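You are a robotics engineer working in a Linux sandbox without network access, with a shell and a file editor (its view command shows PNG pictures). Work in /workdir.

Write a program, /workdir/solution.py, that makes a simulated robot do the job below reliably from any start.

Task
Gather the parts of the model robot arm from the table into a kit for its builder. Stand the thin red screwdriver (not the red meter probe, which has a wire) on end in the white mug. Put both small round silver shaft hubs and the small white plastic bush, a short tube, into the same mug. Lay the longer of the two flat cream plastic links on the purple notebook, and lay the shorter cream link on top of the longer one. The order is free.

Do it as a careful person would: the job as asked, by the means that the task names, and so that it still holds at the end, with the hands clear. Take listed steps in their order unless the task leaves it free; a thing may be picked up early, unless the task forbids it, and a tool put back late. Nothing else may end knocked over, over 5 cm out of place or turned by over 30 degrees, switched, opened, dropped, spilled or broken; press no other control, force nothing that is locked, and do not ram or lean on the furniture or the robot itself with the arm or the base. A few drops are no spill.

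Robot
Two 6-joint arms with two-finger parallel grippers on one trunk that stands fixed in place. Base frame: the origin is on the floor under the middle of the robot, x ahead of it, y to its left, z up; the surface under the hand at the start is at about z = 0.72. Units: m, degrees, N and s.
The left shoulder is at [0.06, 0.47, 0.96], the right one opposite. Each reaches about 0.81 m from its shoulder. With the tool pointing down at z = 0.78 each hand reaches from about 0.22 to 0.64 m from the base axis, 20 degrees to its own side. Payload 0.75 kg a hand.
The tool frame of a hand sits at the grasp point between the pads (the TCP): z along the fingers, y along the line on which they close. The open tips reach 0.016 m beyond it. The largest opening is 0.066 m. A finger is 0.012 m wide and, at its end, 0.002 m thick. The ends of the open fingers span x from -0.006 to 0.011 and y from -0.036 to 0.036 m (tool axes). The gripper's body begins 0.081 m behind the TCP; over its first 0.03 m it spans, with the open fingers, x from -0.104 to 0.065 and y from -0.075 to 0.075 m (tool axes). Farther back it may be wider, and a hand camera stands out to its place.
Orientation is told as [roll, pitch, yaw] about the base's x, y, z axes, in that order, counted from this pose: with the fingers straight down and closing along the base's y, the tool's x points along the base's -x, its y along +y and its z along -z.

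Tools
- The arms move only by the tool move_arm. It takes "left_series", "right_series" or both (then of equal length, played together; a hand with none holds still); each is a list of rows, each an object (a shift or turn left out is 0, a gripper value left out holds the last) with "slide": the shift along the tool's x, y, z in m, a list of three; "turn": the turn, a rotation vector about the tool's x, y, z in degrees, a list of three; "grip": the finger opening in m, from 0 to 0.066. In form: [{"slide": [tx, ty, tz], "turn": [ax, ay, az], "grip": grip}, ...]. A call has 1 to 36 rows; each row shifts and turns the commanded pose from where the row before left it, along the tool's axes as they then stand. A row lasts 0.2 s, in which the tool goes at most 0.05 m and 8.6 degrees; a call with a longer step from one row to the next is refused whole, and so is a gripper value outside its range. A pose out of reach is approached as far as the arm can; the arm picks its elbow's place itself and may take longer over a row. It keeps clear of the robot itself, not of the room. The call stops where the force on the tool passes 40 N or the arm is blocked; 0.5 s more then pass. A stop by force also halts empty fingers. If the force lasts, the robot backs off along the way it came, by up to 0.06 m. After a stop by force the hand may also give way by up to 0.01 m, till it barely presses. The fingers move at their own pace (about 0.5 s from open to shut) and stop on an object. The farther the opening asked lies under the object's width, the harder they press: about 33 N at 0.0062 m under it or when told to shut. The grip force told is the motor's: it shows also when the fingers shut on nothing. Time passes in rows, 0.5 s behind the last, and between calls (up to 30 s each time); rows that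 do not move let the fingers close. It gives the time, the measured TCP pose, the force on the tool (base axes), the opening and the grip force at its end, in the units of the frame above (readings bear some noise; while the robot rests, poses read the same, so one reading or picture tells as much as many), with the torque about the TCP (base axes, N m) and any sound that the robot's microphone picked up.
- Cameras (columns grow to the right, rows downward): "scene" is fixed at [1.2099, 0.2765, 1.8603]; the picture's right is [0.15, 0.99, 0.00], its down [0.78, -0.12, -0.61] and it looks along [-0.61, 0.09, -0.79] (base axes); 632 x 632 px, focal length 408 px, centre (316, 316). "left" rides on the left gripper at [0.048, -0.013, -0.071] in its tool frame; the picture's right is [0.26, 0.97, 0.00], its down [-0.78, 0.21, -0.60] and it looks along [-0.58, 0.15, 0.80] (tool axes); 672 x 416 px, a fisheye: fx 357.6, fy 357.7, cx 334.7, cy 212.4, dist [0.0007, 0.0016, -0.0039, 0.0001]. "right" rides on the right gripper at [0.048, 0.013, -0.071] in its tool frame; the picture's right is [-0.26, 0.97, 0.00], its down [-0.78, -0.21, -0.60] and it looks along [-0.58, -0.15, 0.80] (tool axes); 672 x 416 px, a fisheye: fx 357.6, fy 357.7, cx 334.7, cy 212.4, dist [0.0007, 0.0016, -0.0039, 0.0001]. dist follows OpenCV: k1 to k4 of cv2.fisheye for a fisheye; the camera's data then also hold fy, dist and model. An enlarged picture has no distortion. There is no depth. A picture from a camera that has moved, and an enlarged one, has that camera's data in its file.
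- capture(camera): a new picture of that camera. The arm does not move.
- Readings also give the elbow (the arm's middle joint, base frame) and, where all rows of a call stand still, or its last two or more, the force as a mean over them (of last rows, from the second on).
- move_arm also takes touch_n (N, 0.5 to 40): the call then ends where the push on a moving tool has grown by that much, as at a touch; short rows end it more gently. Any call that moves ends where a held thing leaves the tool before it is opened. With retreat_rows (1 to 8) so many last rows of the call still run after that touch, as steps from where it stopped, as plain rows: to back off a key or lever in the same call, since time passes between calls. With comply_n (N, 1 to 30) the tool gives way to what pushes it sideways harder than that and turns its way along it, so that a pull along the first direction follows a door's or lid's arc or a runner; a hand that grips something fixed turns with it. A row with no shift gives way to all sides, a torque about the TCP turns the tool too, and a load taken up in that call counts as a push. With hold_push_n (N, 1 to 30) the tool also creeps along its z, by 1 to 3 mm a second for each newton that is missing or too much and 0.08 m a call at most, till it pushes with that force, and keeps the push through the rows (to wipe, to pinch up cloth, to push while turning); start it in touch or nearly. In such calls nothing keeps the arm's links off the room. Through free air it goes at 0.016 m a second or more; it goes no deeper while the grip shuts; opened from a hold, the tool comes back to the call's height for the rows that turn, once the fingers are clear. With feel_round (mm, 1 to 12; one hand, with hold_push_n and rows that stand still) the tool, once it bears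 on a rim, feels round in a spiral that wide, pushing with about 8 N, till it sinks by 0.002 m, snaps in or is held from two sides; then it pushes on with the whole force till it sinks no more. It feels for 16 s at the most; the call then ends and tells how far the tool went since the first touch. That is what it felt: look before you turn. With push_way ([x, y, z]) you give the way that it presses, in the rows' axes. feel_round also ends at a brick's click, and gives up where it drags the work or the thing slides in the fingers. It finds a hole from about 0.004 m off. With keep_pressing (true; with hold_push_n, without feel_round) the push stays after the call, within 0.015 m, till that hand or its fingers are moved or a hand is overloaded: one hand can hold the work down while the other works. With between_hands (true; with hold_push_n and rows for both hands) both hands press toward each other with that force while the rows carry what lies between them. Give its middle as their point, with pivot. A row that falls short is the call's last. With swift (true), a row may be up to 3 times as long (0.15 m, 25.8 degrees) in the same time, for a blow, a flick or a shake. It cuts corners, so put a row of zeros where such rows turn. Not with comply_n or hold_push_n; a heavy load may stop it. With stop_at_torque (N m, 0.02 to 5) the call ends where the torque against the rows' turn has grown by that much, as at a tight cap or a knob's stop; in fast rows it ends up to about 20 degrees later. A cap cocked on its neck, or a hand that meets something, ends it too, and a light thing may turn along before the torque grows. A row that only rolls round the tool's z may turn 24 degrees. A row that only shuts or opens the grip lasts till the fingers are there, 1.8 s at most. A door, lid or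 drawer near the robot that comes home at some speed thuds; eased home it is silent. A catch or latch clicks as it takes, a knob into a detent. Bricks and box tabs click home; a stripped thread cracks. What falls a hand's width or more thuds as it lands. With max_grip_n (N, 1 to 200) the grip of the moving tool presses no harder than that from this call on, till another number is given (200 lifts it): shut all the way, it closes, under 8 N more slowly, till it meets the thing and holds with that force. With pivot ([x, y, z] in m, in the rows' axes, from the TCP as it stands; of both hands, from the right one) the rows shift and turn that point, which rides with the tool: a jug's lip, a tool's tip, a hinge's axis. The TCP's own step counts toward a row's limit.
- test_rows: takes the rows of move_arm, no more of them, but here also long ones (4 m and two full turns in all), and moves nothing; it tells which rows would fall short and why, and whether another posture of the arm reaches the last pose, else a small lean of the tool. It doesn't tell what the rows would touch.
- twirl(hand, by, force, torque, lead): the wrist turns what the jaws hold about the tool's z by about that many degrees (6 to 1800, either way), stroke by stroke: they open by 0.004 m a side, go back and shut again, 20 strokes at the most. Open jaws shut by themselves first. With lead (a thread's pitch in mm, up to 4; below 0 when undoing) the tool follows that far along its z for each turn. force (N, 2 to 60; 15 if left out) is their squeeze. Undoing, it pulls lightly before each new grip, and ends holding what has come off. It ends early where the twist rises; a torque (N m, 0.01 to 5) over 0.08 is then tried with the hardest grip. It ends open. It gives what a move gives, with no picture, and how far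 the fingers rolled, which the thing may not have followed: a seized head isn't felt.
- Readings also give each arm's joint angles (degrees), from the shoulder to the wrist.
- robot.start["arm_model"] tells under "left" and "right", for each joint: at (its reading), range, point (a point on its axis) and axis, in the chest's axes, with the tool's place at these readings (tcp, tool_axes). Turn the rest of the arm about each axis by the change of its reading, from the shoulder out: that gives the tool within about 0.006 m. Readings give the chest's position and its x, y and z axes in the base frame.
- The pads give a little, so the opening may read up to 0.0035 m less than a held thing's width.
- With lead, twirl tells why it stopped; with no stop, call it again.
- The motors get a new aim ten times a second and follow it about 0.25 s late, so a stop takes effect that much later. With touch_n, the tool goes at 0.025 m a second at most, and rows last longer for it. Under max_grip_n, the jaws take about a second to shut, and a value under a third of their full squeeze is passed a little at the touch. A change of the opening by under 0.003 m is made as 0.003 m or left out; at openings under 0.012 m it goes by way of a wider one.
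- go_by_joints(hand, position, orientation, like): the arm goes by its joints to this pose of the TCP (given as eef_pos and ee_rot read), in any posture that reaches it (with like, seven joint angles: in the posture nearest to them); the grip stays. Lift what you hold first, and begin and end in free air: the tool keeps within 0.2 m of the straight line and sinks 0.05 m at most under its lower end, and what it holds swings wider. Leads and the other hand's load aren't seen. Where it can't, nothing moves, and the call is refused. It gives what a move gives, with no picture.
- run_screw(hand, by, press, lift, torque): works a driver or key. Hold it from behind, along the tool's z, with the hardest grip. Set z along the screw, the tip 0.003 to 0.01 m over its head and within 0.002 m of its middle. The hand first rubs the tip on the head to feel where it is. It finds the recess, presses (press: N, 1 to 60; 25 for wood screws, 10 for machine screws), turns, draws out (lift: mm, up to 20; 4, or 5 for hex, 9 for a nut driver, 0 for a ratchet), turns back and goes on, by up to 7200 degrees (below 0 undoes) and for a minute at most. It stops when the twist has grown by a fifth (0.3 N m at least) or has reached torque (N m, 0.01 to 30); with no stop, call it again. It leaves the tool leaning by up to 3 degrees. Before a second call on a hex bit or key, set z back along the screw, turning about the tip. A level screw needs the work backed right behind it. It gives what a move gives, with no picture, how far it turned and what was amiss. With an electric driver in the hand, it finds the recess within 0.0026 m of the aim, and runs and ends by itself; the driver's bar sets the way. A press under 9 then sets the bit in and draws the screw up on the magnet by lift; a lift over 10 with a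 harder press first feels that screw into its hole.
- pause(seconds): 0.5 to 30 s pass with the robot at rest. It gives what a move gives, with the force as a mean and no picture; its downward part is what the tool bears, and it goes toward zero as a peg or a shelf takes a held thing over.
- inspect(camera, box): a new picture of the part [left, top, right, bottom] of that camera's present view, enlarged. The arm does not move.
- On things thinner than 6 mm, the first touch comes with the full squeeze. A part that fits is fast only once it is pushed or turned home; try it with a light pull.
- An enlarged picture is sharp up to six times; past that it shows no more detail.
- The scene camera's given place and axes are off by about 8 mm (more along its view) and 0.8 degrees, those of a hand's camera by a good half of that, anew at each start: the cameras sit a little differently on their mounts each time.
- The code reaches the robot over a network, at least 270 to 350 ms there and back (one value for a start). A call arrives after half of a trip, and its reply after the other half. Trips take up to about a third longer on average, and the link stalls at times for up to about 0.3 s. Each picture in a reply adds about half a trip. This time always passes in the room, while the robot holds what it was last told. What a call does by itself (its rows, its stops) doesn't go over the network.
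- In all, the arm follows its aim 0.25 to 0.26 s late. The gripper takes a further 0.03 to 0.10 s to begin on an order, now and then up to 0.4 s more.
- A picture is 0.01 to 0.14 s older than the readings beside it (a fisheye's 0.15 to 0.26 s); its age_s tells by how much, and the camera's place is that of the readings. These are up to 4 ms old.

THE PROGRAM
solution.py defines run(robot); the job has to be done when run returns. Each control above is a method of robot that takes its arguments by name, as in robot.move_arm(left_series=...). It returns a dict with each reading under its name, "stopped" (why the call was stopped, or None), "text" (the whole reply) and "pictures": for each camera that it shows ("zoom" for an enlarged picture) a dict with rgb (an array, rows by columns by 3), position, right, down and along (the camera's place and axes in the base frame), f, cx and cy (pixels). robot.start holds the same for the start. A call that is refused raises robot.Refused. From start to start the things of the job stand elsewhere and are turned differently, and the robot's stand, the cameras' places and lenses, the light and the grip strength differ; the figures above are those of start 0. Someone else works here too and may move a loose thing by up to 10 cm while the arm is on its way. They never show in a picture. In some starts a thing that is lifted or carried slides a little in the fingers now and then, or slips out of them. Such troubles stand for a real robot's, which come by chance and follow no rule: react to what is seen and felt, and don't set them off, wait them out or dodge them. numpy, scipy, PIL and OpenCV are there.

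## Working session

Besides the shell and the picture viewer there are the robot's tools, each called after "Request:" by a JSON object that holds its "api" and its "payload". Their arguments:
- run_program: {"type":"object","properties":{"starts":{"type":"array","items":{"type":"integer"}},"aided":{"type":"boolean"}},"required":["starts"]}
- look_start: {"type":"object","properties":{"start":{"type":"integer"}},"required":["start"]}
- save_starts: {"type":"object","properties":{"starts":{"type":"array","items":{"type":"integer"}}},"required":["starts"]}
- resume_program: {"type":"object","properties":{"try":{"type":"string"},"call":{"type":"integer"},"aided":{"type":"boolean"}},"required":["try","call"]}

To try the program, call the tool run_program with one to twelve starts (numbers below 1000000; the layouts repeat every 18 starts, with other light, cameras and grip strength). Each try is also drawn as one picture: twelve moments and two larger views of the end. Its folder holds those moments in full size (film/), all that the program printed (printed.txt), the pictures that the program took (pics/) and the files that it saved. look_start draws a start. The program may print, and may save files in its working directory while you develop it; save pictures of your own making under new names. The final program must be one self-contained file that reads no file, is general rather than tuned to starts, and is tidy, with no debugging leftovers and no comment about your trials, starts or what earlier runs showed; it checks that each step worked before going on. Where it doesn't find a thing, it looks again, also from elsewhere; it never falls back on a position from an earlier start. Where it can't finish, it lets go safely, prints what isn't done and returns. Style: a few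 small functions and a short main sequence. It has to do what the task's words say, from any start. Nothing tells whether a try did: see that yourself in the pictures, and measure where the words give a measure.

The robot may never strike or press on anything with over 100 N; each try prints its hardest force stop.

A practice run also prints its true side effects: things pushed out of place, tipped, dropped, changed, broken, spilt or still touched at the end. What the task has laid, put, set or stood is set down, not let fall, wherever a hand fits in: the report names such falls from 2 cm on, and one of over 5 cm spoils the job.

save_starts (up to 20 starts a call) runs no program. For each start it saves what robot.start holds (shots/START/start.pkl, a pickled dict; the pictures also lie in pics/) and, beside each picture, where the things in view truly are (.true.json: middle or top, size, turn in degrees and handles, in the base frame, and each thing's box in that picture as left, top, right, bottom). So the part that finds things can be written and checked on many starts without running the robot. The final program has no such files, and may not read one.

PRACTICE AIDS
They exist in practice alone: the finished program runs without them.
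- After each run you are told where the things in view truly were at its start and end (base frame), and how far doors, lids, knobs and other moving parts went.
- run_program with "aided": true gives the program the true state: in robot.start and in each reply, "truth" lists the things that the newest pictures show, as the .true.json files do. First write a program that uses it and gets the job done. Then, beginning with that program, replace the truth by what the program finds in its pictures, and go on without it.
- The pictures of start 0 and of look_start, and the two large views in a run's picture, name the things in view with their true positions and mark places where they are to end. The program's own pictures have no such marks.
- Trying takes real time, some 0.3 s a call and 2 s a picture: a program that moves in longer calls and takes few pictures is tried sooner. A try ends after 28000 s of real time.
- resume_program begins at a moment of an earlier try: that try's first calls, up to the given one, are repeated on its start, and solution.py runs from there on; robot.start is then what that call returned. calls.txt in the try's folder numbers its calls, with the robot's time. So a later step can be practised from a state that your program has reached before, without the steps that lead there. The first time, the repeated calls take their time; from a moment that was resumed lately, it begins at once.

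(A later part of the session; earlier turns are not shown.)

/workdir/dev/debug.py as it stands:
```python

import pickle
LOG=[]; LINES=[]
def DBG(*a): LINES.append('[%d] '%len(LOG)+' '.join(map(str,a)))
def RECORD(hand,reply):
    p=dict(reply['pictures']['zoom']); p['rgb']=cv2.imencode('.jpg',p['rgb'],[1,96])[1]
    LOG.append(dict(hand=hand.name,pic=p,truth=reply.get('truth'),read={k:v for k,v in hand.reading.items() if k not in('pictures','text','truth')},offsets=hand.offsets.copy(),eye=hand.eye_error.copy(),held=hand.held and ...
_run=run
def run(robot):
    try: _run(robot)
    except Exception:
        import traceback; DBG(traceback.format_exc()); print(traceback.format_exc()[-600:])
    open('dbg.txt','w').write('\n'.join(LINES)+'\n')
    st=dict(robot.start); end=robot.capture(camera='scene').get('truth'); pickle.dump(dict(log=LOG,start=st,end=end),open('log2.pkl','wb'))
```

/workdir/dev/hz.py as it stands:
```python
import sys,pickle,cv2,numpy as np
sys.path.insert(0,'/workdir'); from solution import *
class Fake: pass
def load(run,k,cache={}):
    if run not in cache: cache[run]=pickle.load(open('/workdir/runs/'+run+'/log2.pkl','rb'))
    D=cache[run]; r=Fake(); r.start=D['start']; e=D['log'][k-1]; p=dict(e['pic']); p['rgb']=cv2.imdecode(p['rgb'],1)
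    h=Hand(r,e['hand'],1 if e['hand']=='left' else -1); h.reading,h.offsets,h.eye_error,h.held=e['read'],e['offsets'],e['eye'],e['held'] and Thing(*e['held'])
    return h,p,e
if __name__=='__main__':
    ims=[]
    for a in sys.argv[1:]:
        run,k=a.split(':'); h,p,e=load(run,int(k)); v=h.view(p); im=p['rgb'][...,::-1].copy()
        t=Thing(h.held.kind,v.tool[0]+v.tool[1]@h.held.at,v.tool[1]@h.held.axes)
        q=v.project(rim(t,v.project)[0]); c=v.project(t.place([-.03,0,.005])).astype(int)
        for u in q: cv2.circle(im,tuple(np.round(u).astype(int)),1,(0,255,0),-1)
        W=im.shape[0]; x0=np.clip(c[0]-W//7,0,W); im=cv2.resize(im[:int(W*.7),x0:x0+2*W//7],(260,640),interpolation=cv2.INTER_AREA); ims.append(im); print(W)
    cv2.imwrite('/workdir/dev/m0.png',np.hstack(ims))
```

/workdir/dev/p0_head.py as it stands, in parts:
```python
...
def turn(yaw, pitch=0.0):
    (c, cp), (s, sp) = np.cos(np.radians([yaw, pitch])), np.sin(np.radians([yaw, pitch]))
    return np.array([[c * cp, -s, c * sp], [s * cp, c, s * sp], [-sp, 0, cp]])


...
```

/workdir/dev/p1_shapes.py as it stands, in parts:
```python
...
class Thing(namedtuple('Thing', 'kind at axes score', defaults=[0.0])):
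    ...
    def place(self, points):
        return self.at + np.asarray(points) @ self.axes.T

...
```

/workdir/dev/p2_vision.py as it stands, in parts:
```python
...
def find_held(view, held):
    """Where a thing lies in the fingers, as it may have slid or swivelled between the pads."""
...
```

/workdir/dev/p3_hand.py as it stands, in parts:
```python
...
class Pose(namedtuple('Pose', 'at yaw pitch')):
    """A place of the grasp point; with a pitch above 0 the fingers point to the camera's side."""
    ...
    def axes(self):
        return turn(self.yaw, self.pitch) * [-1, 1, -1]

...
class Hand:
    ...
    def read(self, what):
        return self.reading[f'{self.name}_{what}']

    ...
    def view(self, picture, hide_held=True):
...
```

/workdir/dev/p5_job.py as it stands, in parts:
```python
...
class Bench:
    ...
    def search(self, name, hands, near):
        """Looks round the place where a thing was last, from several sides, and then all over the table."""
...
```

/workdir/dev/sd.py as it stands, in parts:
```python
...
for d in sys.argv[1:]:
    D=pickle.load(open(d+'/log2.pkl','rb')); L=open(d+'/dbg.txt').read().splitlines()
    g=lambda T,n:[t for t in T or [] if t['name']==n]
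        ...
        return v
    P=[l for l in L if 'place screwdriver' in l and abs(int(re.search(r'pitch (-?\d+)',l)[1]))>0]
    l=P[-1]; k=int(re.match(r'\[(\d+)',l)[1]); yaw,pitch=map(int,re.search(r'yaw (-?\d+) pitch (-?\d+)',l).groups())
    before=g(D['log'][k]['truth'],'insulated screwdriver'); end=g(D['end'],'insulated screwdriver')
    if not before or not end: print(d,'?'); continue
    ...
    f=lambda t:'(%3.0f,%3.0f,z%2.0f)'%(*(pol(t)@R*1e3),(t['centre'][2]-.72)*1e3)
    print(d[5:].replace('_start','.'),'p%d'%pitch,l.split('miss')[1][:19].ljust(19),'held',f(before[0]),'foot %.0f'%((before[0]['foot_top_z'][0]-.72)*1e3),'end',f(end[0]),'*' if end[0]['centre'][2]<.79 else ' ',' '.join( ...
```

```bash
cd /workdir; cat > dev/sd2.py <<'E'
import sys,re; sys.path.insert(0,'dev')
from hz import *
for d in sys.argv[1:]:
    run=d[5:]; L=open(d+'/dbg.txt').read().splitlines()
    P=[l for l in L if 'place screwdriver' in l and abs(int(re.search(r'pitch (-?\d+)',l)[1]))>30]
    if not P: continue
    k=int(re.match(r'\[(\d+)',P[-1])[1]); h,p,e=load(run,k+1)
    if not h.held: continue
    T=[t for t in e['truth'] if t['name']=='insulated screwdriver']
    v=h.view(p,hide_held=False); held=find_held(v,h.held); at,axes=v.tool
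    t=Thing('screwdriver',at+axes@held.at,axes@held.axes); tip=t.place([.0725,0,.006]); aim=Pose(*e['aim'])
    lean=(-t.axes[:,0])@turn(aim.yaw)
    end=[x for x in load.__defaults__[0][run]['end'] if x['name']=='insulated screwdriver'][0]
    print(run.replace('_start','.'),'true foot %.0f'%((T[0]['foot_top_z'][0]-.72)*1e3),'est tip %.1f'%((tip[2]-.72)*1e3),'lean %.1f'%np.degrees(lean[0]),'*' if end['centre'][2]<.79 else ' ',LINES[-1].split('screwdriver')[1])
    load.__defaults__[0].clear()
E
python dev/sd2.py runs/025_* runs/015_* runs/024_* | sort -k4 -n; grep -A14 "place screwdriver.*pitch -43" runs/025_start120/dbg.txt | cut -c1-140 | head -16
```

```text
024.99 true foot 5 est tip -3.4 lean 7.9    e0.91 [10.8  2.9 -8.6] [-0.1 -1.9  1.2]
015.66 true foot 6 est tip 5.4 lean 6.0    e0.94 [-0.1 -0.1  0.2] [ 0.1  0.2 -0.2]
015.67 true foot 6 est tip 7.5 lean 6.5    e0.93 [-1.6  0.8 -0.3] [0.1 0.1 1. ]
015.68 true foot 6 est tip 8.3 lean 4.0    e0.96 [-0.1 -0.5 -0.1] [ 0.1  2.2 -0.4]
015.70 true foot 6 est tip 5.5 lean 4.5    e0.86 [-0.3  0.4  0.1] [-0.   1.6  0.7]
015.71 true foot 6 est tip 4.7 lean 6.4    e0.94 [ 1.2 -0.2 -0.5] [ 0.1 -0.2 -0.3]
015.72 true foot 6 est tip 7.1 lean 6.1    e0.88 [ 0.6 -0.   0.2] [-0.   0.  -0.1]
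015.73 true foot 6 est tip 6.8 lean 6.2    e0.91 [-0.3 -0.   0. ] [ 0.1  0.1 -0.1]
015.74 true foot 6 est tip 6.7 lean 6.0    e0.88 [ 0.   0.6 -0.1] [0.1 0.2 0.5]
015.75 true foot 6 est tip 4.9 lean 6.9    e0.91 [ 1.2  0.1 -1.2] [ 0.1 -0.6  0. ]
015.76 true foot 6 est tip 6.5 lean 6.4    e0.90 [-1.5 -0.2 -0.1] [-0.   0.1 -0.2]
024.100 true foot 6 est tip 6.4 lean 6.1    e0.91 [-0.6 -0.1  0.3] [-0.   0.5 -0.1]
024.101 true foot 6 est tip 7.6 lean 5.7    e0.90 [-0.6 -1.  -0. ] [ 0.1  0.4 -1.3]
024.103 true foot 6 est tip 5.1 lean 6.2    e0.95 [0.6 0.  0. ] [ 0.2  0.3 -0.1]
024.104 true foot 6 est tip 6.4 lean 6.2    e0.91 [ 0.1  0.  -0.1] [0.  0.2 0.1]
024.105 true foot 6 est tip 6.6 lean 6.6    e0.93 [0.2 0.  0.3] [-0.   0.1 -0. ]
025.114 true foot 6 est tip 8.7 lean 5.8    e0.97 [-0.7  0.1  0.7] [0.  0.4 0.3]
025.115 true foot 6 est tip 4.5 lean 7.1    e0.97 [ 0.9  0.  -0.6] [-0.1 -0.5  0. ]
025.117 true foot 6 est tip 6.7 lean 5.9    e0.97 [ 1.1  0.5 -0.1] [0.  0.2 0.6]
025.121 true foot 6 est tip 8.8 lean 6.0    e0.90 [-0.8  0.4  0.5] [0.1 0.2 0.5]
025.123 true foot 6 est tip 7.8 lean 5.8    e0.91 [-1.  -0.2  0.4] [ 0.   0.7 -0. ]
025.125 true foot 6 est tip 5.0 lean 5.9    e0.94 [-0.2  0.2  0.1] [0.1 0.3 0.2]
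015.77 true foot 7 est tip -2.2 lean -1.4    e0.86 [  7.5   2.5 -12. ] [-0.   7.7  0.9]
025.122 true foot 12 est tip 1.3 lean 6.8    e0.97 [ 2.8  0.7 -0.6] [ 0.1 -0.4  0.3]
015.69 true foot 13 est tip 2.3 lean 6.8 *  e0.91 [ 2.2 -0.2 -0.3] [ 0.  -0.2 -0.4]
024.96 true foot 13 est tip 11.2 lean 6.0    e0.93 [ 2.3 -0.6  1.2] [-0.   0.2 -0.7]
024.98 true foot 13 est tip 16.7 lean 13.6    e0.87 [-2.   1.3  5.3] [ 0.1 -8.2  1. ]
025.118 true foot 13 est tip -1.2 lean 6.0    e0.89 [11.1  1.7 -7. ] [-0.1 -0.6  2.1]
025.116 true foot 16 est tip -2.3 lean 5.9 *  e0.87 [ 5.6 -2.7  3.5] [-0.   0.7 -1.9]
024.102 true foot 18 est tip 8.9 lean 6.3 *  e0.94 [ 0.9  0.8 -0.5] [0.  0.1 0.7]
025.119 true foot 19 est tip 20.1 lean 5.9 *  e0.92 [-6.1 -2.  -0.1] [ 0.1  0.4 -3. ]
025.124 true foot 23 est tip 21.1 lean 21.8 *  e0.82 [ 0.3  0.5 11.8] [ -0.5 -17.   -0.1]
025.120 true foot 206 est tip 206.5 lean 51.2    e0.94 [0.8 2.  1.7] [0.  0.2 2.4]
[48] place screwdriver yaw -90 pitch -43 miss [ 2.7  4.3 43.6] 0.0119
[49] confirm mug e1.00 s0.58 [1. 0.] [ 2.3 -1.8  2. ]
[50] held screwdriver e0.92 [1.  1.9 1. ] [0.1 0.4 2.1]
[50] confirm mug e0.00 s0.00 [1. 0.] [0. 0. 0.]
[50]   stage 0.095 [ 0.3  0.5 -0.4 -4.8  3.2 -1.7] [0.2, 2.9, 6.5]
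[50]   stage 0.075 [-0.9 -0.7  0.4  0.9  1.7  1.2] [0.3, 2.3, 7.1]
[50]   stage 0.055 [ 1.   0.4 -0.2  4.8 -0.6 -5.8] [1.6, 2.6, 7.1]
[50]   stage 0.035 [ 0.4  0.9  0.6 -2.9 -7.9  3. ] [1.0, 2.6, 7.0]
[50]   stage 0.015 [ 1.7 -0.8  0.5 -4.3  3.8 -2.6] [2.1, 1.7, 8.9]
[50] STOP right stopped in row 4 (right hand): the held thing left the tool; the comma [-0.5 -0.  -1.2  7.3  1.4 -0.5] [35.9, 15.5, 0.0, 122
[50] SLIPPED screwdriver [ 0.425 -0.363  0.863]
[51] red 406
[52] confirm short link e0.93 s1.00 [1.   0.19] [-0.6 -0.8 -0.7]
[52] balance [-0.7 -0.8 -0.7] short link 0.0 0.93
```

```bash
cd /workdir && wc -l dev/p*.py dev/debug.py && cat dev/build.sh && cat dev/p0_head.py dev/p1_shapes.py
```

```text
   32 dev/p0_head.py
   88 dev/p1_shapes.py
  219 dev/p2_vision.py
  260 dev/p3_hand.py
  144 dev/p4_plan.py
  438 dev/p5_job.py
   16 dev/pics.py
   14 dev/debug.py
 1211 total
cd /workdir; cat dev/p[0-5]_*.py dev/debug.py > solution.py; python -m py_compile solution.py && python -c "import solution"; wc -l solution.py
"""Gathers the parts of a model robot arm into a kit, with two arms and their hand cameras."""
import itertools
from collections import Counter, namedtuple
from functools import lru_cache

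import cv2
import numpy as np
from scipy.ndimage import zoom
from scipy.optimize import least_squares
from scipy.spatial.transform import Rotation

TABLE = 0.72
UP = np.array([0.0, 0.0, 1.0])


def turn(yaw, pitch=0.0):
    (c, cp), (s, sp) = np.cos(np.radians([yaw, pitch])), np.sin(np.radians([yaw, pitch]))
    return np.array([[c * cp, -s, c * sp], [s * cp, c, s * sp], [-sp, 0, cp]])


def wrap(angle):
    return (angle + 180) % 360 - 180


def unit(v):
    return v / (np.linalg.norm(v, axis=-1, keepdims=True) + 1e-12)


def apart(a, b):
    """Level distance between points."""
    return np.linalg.norm(np.asarray(a)[..., :2] - np.asarray(b)[..., :2], axis=-1)


# ---- What the things look like: convex parts, in mm from the middle of each thing's foot ----

def disc(x, radius, *heights):
    angles = np.linspace(0, 2 * np.pi, 32, endpoint=False)
    return np.array([(x + radius * np.cos(a), radius * np.sin(a), z) for z in heights for a in angles]) / 1000


def rod(height, *sections):
    """A round bar along x, from (x, radius) pairs."""
    return np.vstack([disc(height, radius, x)[:, ::-1] for x, radius in sections])


def block(xs, ys, zs):
    return np.array(list(itertools.product(xs, ys, zs))) / 1000


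def link_parts(length, flipped=False):
    boss, end = 22 - length / 2, length / 2 - 13
    if flipped:
        return [(np.vstack([disc(boss, 22, 7, 17), disc(end, 13, 0, 10)]), 'pale'), (disc(boss, 2.8, 17), 'hole'), (disc(end, 2.8, 10), 'hole')]
    return [(np.vstack([disc(boss, 22, 0, 10), disc(end, 13, 0, 10)]), 'pale'),
            (disc(boss, 16, 17), None), (disc(boss, 2.8, 17), 'hole'), (disc(end, 2.8, 10), 'hole')]


def tipped(angle, *parts):
    """The parts of a thing that has fallen over by this angle."""
    body = parts[0][0] @ turn(0, angle).T
    return [(points @ turn(0, angle).T - [body[:, 0].mean(), 0, body[:, 2].min()], colour) for points, colour in parts]


Shape = namedtuple('Shape', 'parts level grain yaws corner')
SHAPES = {
    'hub': Shape([(disc(0, 9.7, 7), 'pale'), (disc(0, 2.8, 12), 'hole')], 0.007, 0.001, [0], 0.01),
    'bush': Shape([(rod(10, (-13.1, 10.1), (-12.6, 10.6), (12.6, 10.6), (13.1, 10.1)), 'pale')], 0.010, 0.001, range(0, 180, 12), 0),
    'mug': Shape([(np.vstack([disc(0, 39.7, 94), disc(0, 38, 3)]), 'pale'), (disc(0, 36.2, 94), 'hole')], 0.094, 0.0015, [0], 0.04),
    'handle': Shape([(block((-20, 20), (-9, 9), (0, 84)), 'pale')], 0.08, 0.002, [0], 0),
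    'notebook': Shape([(block((-75, 75), (-105, 105), (4, 15)), 'purple')], 0.013, 0.003, range(0, 180, 5), 0),
    'long link': Shape(link_parts(145), 0.010, 0.002, range(0, 360, 5), 0.02),
    'short link': Shape(link_parts(110), 0.010, 0.002, range(0, 360, 5), 0.02),
    'screwdriver': Shape([(rod(6, (-72.5, 4.3), (-68, 6.2), (-5, 6.2), (2, 3)), 'red'),
                          (rod(6, (2, 1.9), (64.5, 1.9)), 'yellow')], 0.006, 0.0015, range(0, 360, 4), 0),
    'hub, on edge': Shape(tipped(90, (disc(0, 9.2, 0, 8), 'pale'), (disc(0, 4, 8, 12), None)), 0.010, 0.001, range(0, 360, 15), 0),
    'hub, aslant': Shape(tipped(140, (disc(0, 9.5, 0, 8), 'pale'), (disc(0, 2.8, 0), 'hole')), 0.010, 0.001, range(0, 360, 20), 0.01),
    'long link, flipped': Shape(link_parts(145, True), 0.014, 0.002, range(0, 360, 5), 0.02),
    'short link, flipped': Shape(link_parts(110, True), 0.014, 0.002, range(0, 360, 5), 0.02),
    'bush, on end': Shape([(disc(0, 10.5, 26), 'pale'), (disc(0, 8, 26), 'hole')], 0.026, 0.001, [0], 0.01),
}
SMALL, LINKS, MUG = ('hub', 'bush'), ('long link', 'short link'), {'mug', 'handle'}
SIZES = {kind: abs(np.vstack([points for points, _ in shape.parts])).max(0) for kind, shape in SHAPES.items()}


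class Thing(namedtuple('Thing', 'kind at axes score', defaults=[0.0])):
    @property
    def name(self):
        return self.kind.split(',')[0]

    @property
    def fallen(self):
        return self.kind != self.name

    @property
    def yaw(self):
        return np.degrees(np.arctan2(self.axes[1, 0], self.axes[0, 0]))

    @property
    def pitch(self):
        return -np.degrees(np.arcsin(self.axes[2, 0]))

    def place(self, points):
        return self.at + np.asarray(points) @ self.axes.T

    def parts(self):
        return [(self.place(points), colour) for points, colour in SHAPES[self.kind].parts]

    def spine(self):
        return self.place(np.outer(np.linspace(-1, 1, 7), [max(SIZES[self.kind][0] - SIZES[self.kind][1], 0), 0, 0]))

    def distance(self, points):
        """How far points are from the upright block, with round corners, that the thing fills."""
        corner, local = SHAPES[self.kind].corner, (points - self.at) @ turn(self.yaw)
        beside = abs(local[..., :2]) - SIZES[self.kind][:2] + corner
        beside = np.linalg.norm(np.maximum(beside, 0), axis=-1) + np.minimum(beside.max(-1), 0) - corner
        return np.maximum(beside, local[..., 2] - SIZES[self.kind][2])

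    def covers(self, point, margin=0.0):
        return self.distance(np.r_[point[:2], self.at[2] - 1]) < margin
```

```bash
cd /workdir && cat dev/p2_vision.py
```

```text
# ---- Finding things in a picture ----

LYING = np.array([0.01, 0.01, 0.01, 0.02, 0.02, 0.2])
LEANING = np.array([0.01, 0.01, 0.01, 0.02, 0.07, 0.2])
GRIPPED = np.array([0.01, 0.002, 0.001, 0.02, 0.02, 0.04])


class View:
    """An enlarged picture with the camera's true place and the part that the hand hides."""

    def __init__(self, picture, origin, axes, in_the_way):
        self.rgb = picture['rgb'].astype(np.float32)
        self.f, self.centre = picture['f'], np.array([picture['cx'], picture['cy']])
        self.origin, self.axes = origin, axes
        self.clear = np.ones(self.rgb.shape[:2], np.float32)
        self.hide(in_the_way, int(self.f / 50))

    def hide(self, parts, margin):
        hidden = np.zeros(self.clear.shape, np.uint8)
        for points in parts:
            cv2.fillConvexPoly(hidden, cv2.convexHull(self.project(points).astype(np.int32)), 1)
        self.clear *= 1 - cv2.dilate(hidden, np.ones((3, 3)), iterations=margin)

    def project(self, points):
        v = (points - self.origin) @ self.axes
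        return self.f * v[..., :2] / np.maximum(v[..., 2:], 0.005) + self.centre

    def ray(self, pixel):
        return self.axes @ np.r_[(pixel - self.centre) / self.f, 1]

    def sample(self, pixels, blur):
        """Brightness, redness and blueness (logarithmic) at a grid of pixels, and which of them are in view."""
        pixels = pixels.astype(np.float32)
        smooth = cv2.GaussianBlur(self.rgb, (0, 0), max(blur, 0.6))
        r, g, b = cv2.split(np.log(cv2.remap(smooth, pixels, None, cv2.INTER_LINEAR, borderMode=cv2.BORDER_REPLICATE) + 8))
        return np.dstack([g / 2, r - g, b - g]), cv2.remap(self.clear, pixels, None, cv2.INTER_LINEAR) > 0.99

    def plan(self, middle, radius, grain):
        """The level square round a point as if seen from straight above."""
        steps = np.arange(-radius, radius, grain)
        grid = middle + np.dstack([*np.meshgrid(steps, steps), np.zeros((len(steps),) * 2)])
        return (grid, *self.sample(self.project(grid), 0.5 * grain * self.f / np.linalg.norm(middle - self.origin)))


def has_colour(tones, colour):
    red, blue = tones[..., 1], tones[..., 2]
    return {'pale': (red < 0.2) & (abs(blue) < 0.4), 'purple': (red > 0.05) & (blue > 0.28), 'red': (red > 0.5) & (red + blue > 0.48),
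            'yellow': (red < 0.33) & (blue + red / 2 < -0.25), 'wood': (red > 0.2) & (red < 0.7) & (abs(blue + 0.2) < 0.22)}[colour]


def outline(points, project, count):
    """Evenly spaced points on the rim of a convex part as it is projected, and the rim's direction there."""
    flat = project(points)
    hull = cv2.convexHull(flat.astype(np.float32), returnPoints=False)[:, 0]
    hull = np.r_[hull, hull[0]]
    run = np.r_[0, np.cumsum(apart(flat[hull[1:]], flat[hull[:-1]]))]
    at = lambda s: np.stack([np.interp(s * run[-1] / count, run, c) for c in points[hull].T], axis=1)
    spots = np.arange(count) + 0.5
    return at(spots), unit(at(spots + 0.3) - at(spots - 0.3))


def rim(thing, project):
    """The outlines of all parts, with more points on the longer ones, and which points are of a hole."""
    lines = []
    for (own, _), (points, colour) in zip(SHAPES[thing.kind].parts, thing.parts()):
        count = int(10 + 350 * np.ptp(own, axis=0).max())
        lines.append((*outline(points, project, count), [colour == 'hole'] * count))
    return [np.concatenate(column) for column in zip(*lines)]


def candidates(view, kind, middle, radius):
    """Places and turns at which the edges and colours of a level thing match best."""
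    shape = SHAPES[kind]
    half = int(np.hypot(*SIZES[kind][:2]) / shape.grain) + 3
    grid, tones, seen = view.plan(middle + shape.level * UP, radius + half * shape.grain, shape.grain)
    slope = (cv2.Sobel(tones, -1, 1, 0) + 1j * cv2.Sobel(tones, -1, 0, 1)) / 8
    edges = seen * (slope ** 2).sum(2) / ((abs(slope) ** 2).sum(2) + 0.03 ** 2)
    colours = {c: seen * (has_colour(tones, c) - 0.5) for _, c in shape.parts if c not in (None, 'hole')}
    if not all((layer > 0).any() for layer in colours.values()):
        return []
    layers = np.dstack([edges.real, edges.imag, *colours.values()]).astype(np.float32)
    cell = lambda points: np.round((points - middle)[:, :2] / shape.grain).astype(np.int32) + half
    scores = []
    for yaw in shape.yaws:
        thing = Thing(kind, middle, turn(yaw))
        mask = np.zeros((2 * half + 1, 2 * half + 1, layers.shape[2]), np.float32)
        points, along, _ = rim(thing, lambda p: p[:, :2])
        double = (along[:, 0] + 1j * along[:, 1]) ** 2 / -len(points)
        np.add.at(mask[..., :2], tuple(cell(points).T[::-1]), np.c_[double.real, double.imag])
        for points, colour in thing.parts():
            if colour in colours:
                inside = cv2.fillConvexPoly(np.zeros(mask.shape[:2]), cv2.convexHull(cell(points)), 1)
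                around = cv2.dilate(inside, np.ones((7, 7))) - inside
                mask[..., 2 + list(colours).index(colour)] = (inside / inside.sum() - 0.5 * around / around.sum()) / len(colours)
        scores.append(cv2.matchTemplate(layers, mask, cv2.TM_CCORR))
    best, turns = np.max(scores, axis=0), np.argmax(scores, axis=0)
    peaks = np.argwhere((best == cv2.dilate(best, np.ones((half, half)))) & (best > 0.55))
    peaks = sorted(map(tuple, peaks), key=lambda peak: -best[peak])[:5]
    return [Thing(kind, grid[i + half, j + half] - shape.level * UP, turn(shape.yaws[turns[i, j]]), best[i, j]) for i, j in peaks]


def edge_search(view, thing, reach):
    """For each point of the thing's outline, the nearest strong edge across it, up to reach (m) away."""
    points, along, hole = rim(thing, view.project)
    pixels = view.project(points)
    across = unit(view.project(points + 0.001 * along) - pixels)[:, ::-1] * [1, -1]
    span = max(reach * view.f / np.linalg.norm(points.mean(0) - view.origin), 3)
    steps = np.linspace(-span, span, 25)
    tones, seen = view.sample(pixels[:, None] + steps[:, None] * across[:, None], span / 12)
    outward = tones[:, 4:] - tones[:, :-4]
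    contrast = np.where(hole[:, None], outward[..., 0], np.linalg.norm(outward, axis=2))
    best = (contrast * (1 - 0.5 * (steps[2:-2] / span) ** 2)).argmax(1)
    found = (contrast.max(1) > 0.025) & (best > 0) & (best < 20)
    return points, across, pixels + steps[best + 2, None] * across, found, seen.all(1)


def refine(view, thing, slack=None):
    """Shifts and turns the thing till its outline lies on the picture's edges; slack is how far it may (m, rad)."""
    if slack is None:
        slack = LEANING if thing.name in LINKS else LYING
    pivot, change = SHAPES[thing.kind].level * UP, np.zeros(6)
    scale = np.linalg.norm(thing.place(pivot) - view.origin) / view.f
    fitted = thing

    def moved(x):
        shift, spin = np.split(x * slack, 2)
        axes = thing.axes @ Rotation.from_rotvec(spin).as_matrix()
        return thing._replace(at=thing.at + thing.axes @ (pivot + shift) - axes @ pivot, axes=axes)

    for reach in SHAPES[thing.kind].grain * np.array([3, 2, 1.2, 0.8]):
        points, across, edge, found, seen = edge_search(view, fitted, reach)
        local, use = (points - fitted.at) @ fitted.axes, found & seen
        gaps = lambda x: ((view.project(moved(x).place(local)) - edge) * across).sum(1) * scale
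        change = least_squares(lambda x: np.r_[gaps(x)[use] / (reach / 4), x], change, loss='soft_l1', max_nfev=6).x
        fitted = moved(change)
    on_edge = use & (abs(gaps(change)) < max(0.45 * reach, 1.2 * scale))
    return fitted, on_edge.sum() / max(seen.sum(), 1), seen.mean()


def colour_match(view, thing):
    """The least share of a part that has its colour, and the greatest share of a part's surroundings that looks the same."""
    inside, around = [1.0], [0.0]
    for points, colour in thing.parts():
        if colour not in (None, 'hole'):
            edge, along = outline(points, view.project, 32)
            within = [edge + k * (edge.mean(0) - edge) for k in (0.2, 0.35, 0.5)]
            beyond = [edge + k * unit(np.cross(along, edge - view.origin)) for k in (0.002, 0.004)]
            tones, seen = view.sample(view.project(np.array(within + beyond)), 0.6)
            match = has_colour(tones, colour)
            match[3:] &= abs(tones[3:, :, 0] - np.median(tones[:3, :, 0])) < 0.14
            for rows, shares in ((slice(3), inside), (slice(3, 5), around)):
                shares += [match[rows][seen[rows]].mean()] if seen[rows].any() else []
    return min(inside), max(around)


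def on_furniture(view, thing):
    """Whether mostly table or notebook is seen round a small thing."""
    grid, tones, seen = view.plan(thing.at + 0.005 * UP, 0.025, 0.002)
    ring = seen & (apart(grid, thing.at) > 0.016)
    return (ring & (has_colour(tones, 'wood') | has_colour(tones, 'purple'))).sum() > 0.55 * ring.sum()


def handle_signs(view, mug):
    """For every fifth degree round the mug, how much a pale bar stands out there."""
    spots = np.array([mug.at + block(range(48, 72, 2), (0, -3, 3, -12, 12), [80]) @ turn(yaw).T for yaw in range(0, 360, 5)])
    tones, seen = view.sample(view.project(spots), 1)
    bar, flanks = np.split(tones.reshape(72, -1, 5, 3), [3], axis=2)
    contrast = np.linalg.norm(flanks - bar.mean(2, keepdims=True), axis=3).min(2)
    return (seen.reshape(72, -1, 5).all(2) * has_colour(bar, 'pale').all(2) * np.minimum(contrast / 0.15, 1)).mean(1)


def recognise(view, kinds, middle, radius):
    """The things of these kinds within radius of middle, best first; of two at one place only the better stays."""
    fits, things = [], []
    for kind in kinds:
        highest = TABLE + (0.015 if kind.startswith('long link') else 0.035)
        for guess in candidates(view, kind, np.r_[middle[:2], min(middle[2], highest)], radius):
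            thing, edges, seen = refine(view, guess)
            inside, around = colour_match(view, thing)
            ideal, fewest_edges, distrust = (0.9, 0.7, 0.8) if thing.fallen else (1.4, 0.55, 0.5)
            score = (edges + min(guess.score / max(seen, 0.5) / ideal, 1)) / 2 * inside * (1 - distrust * around)
            likely = TABLE - 0.04 < thing.at[2] < highest + 0.013 and (not thing.fallen or thing.name in LINKS or on_furniture(view, thing))
            if seen > {'notebook': 0.45, 'mug': 0.6, 'screwdriver': 0.6}.get(kind, 0.78) and edges > fewest_edges and score > 0.68 and likely:
                fits.append(thing._replace(score=score * min(seen + 0.2, 0.8 if thing.fallen else 1)))
    for thing in sorted(fits, key=lambda t: -t.score):
        rivals = [t for t in things if (t.kind == 'notebook') == (thing.kind == 'notebook')]
        if not any(t.covers(thing.at) or thing.covers(t.at) for t in rivals):
            things.append(thing)
    return things


def confirm(view, thing):
    """The thing as it is seen where it is expected; itself where the picture tells nothing; None if it has gone."""
    fits = [refine(view, guess) for guess in [thing] + candidates(view, thing.kind, thing.at, 0.02)[:1]]
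    if max(edges for _, edges, _ in fits) < 0.8:
        fits += [refine(view, thing._replace(at=thing.at + 0.01 * turn(yaw)[:, 0])) for yaw in range(0, 360, 60)]
    fit, edges, seen = max(fits, key=lambda f: f[1] - 5 * apart(f[0].at, thing.at))
    DBG('confirm', thing.kind, 'e%.2f s%.2f' % (edges, seen), np.round(colour_match(view, fit), 2), np.round((fit.at - thing.at) * 1e3, 1))
    colour = colour_match(view, fit)[0]
    if (edges > 0.65 and seen > 0.4 and colour > 0.75 or edges > 0.8 and seen > 0.12 and colour > 0.5) and abs(fit.at[2] - thing.at[2]) < 0.018:
        return fit._replace(score=edges)
    inside, around = colour_match(view, thing)
    return thing if inside > 0.85 and (around < 0.2 if thing.kind == 'notebook' else seen < 0.5) else None


def find_held(view, held):
    """Where a thing lies in the fingers, as it may have slid or swivelled between the pads."""
    at, axes = view.tool
    best = 0.6, held
    for swivel, slide in itertools.product((0, -8, 8, -16, 16, -25, 25), (0, -0.007, 0.007, -0.014, 0.014, -0.021, 0.021)):
        spin, unlikely = turn(0, swivel), abs(swivel) / 150 + abs(slide) * 2
        if best[0] < min(1 - unlikely, 0.85):
            guess = Thing(held.kind, at + axes @ (PAD + spin @ (held.place([slide, 0, 0]) - PAD)), axes @ spin @ held.axes)
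            fit, edges, seen = refine(view, guess, GRIPPED)
            if edges - unlikely > best[0] and seen > 0.2:
                best = edges - unlikely, in_hand(fit, at, axes)
    DBG('held', held.kind, 'e%.2f' % best[0], np.round((best[1].at - held.at) @ held.axes * 1e3, 1), np.round(Rotation.from_matrix(held.axes.T @ best[1].axes).as_rotvec(degrees=True), 1))
    return best[1]
```

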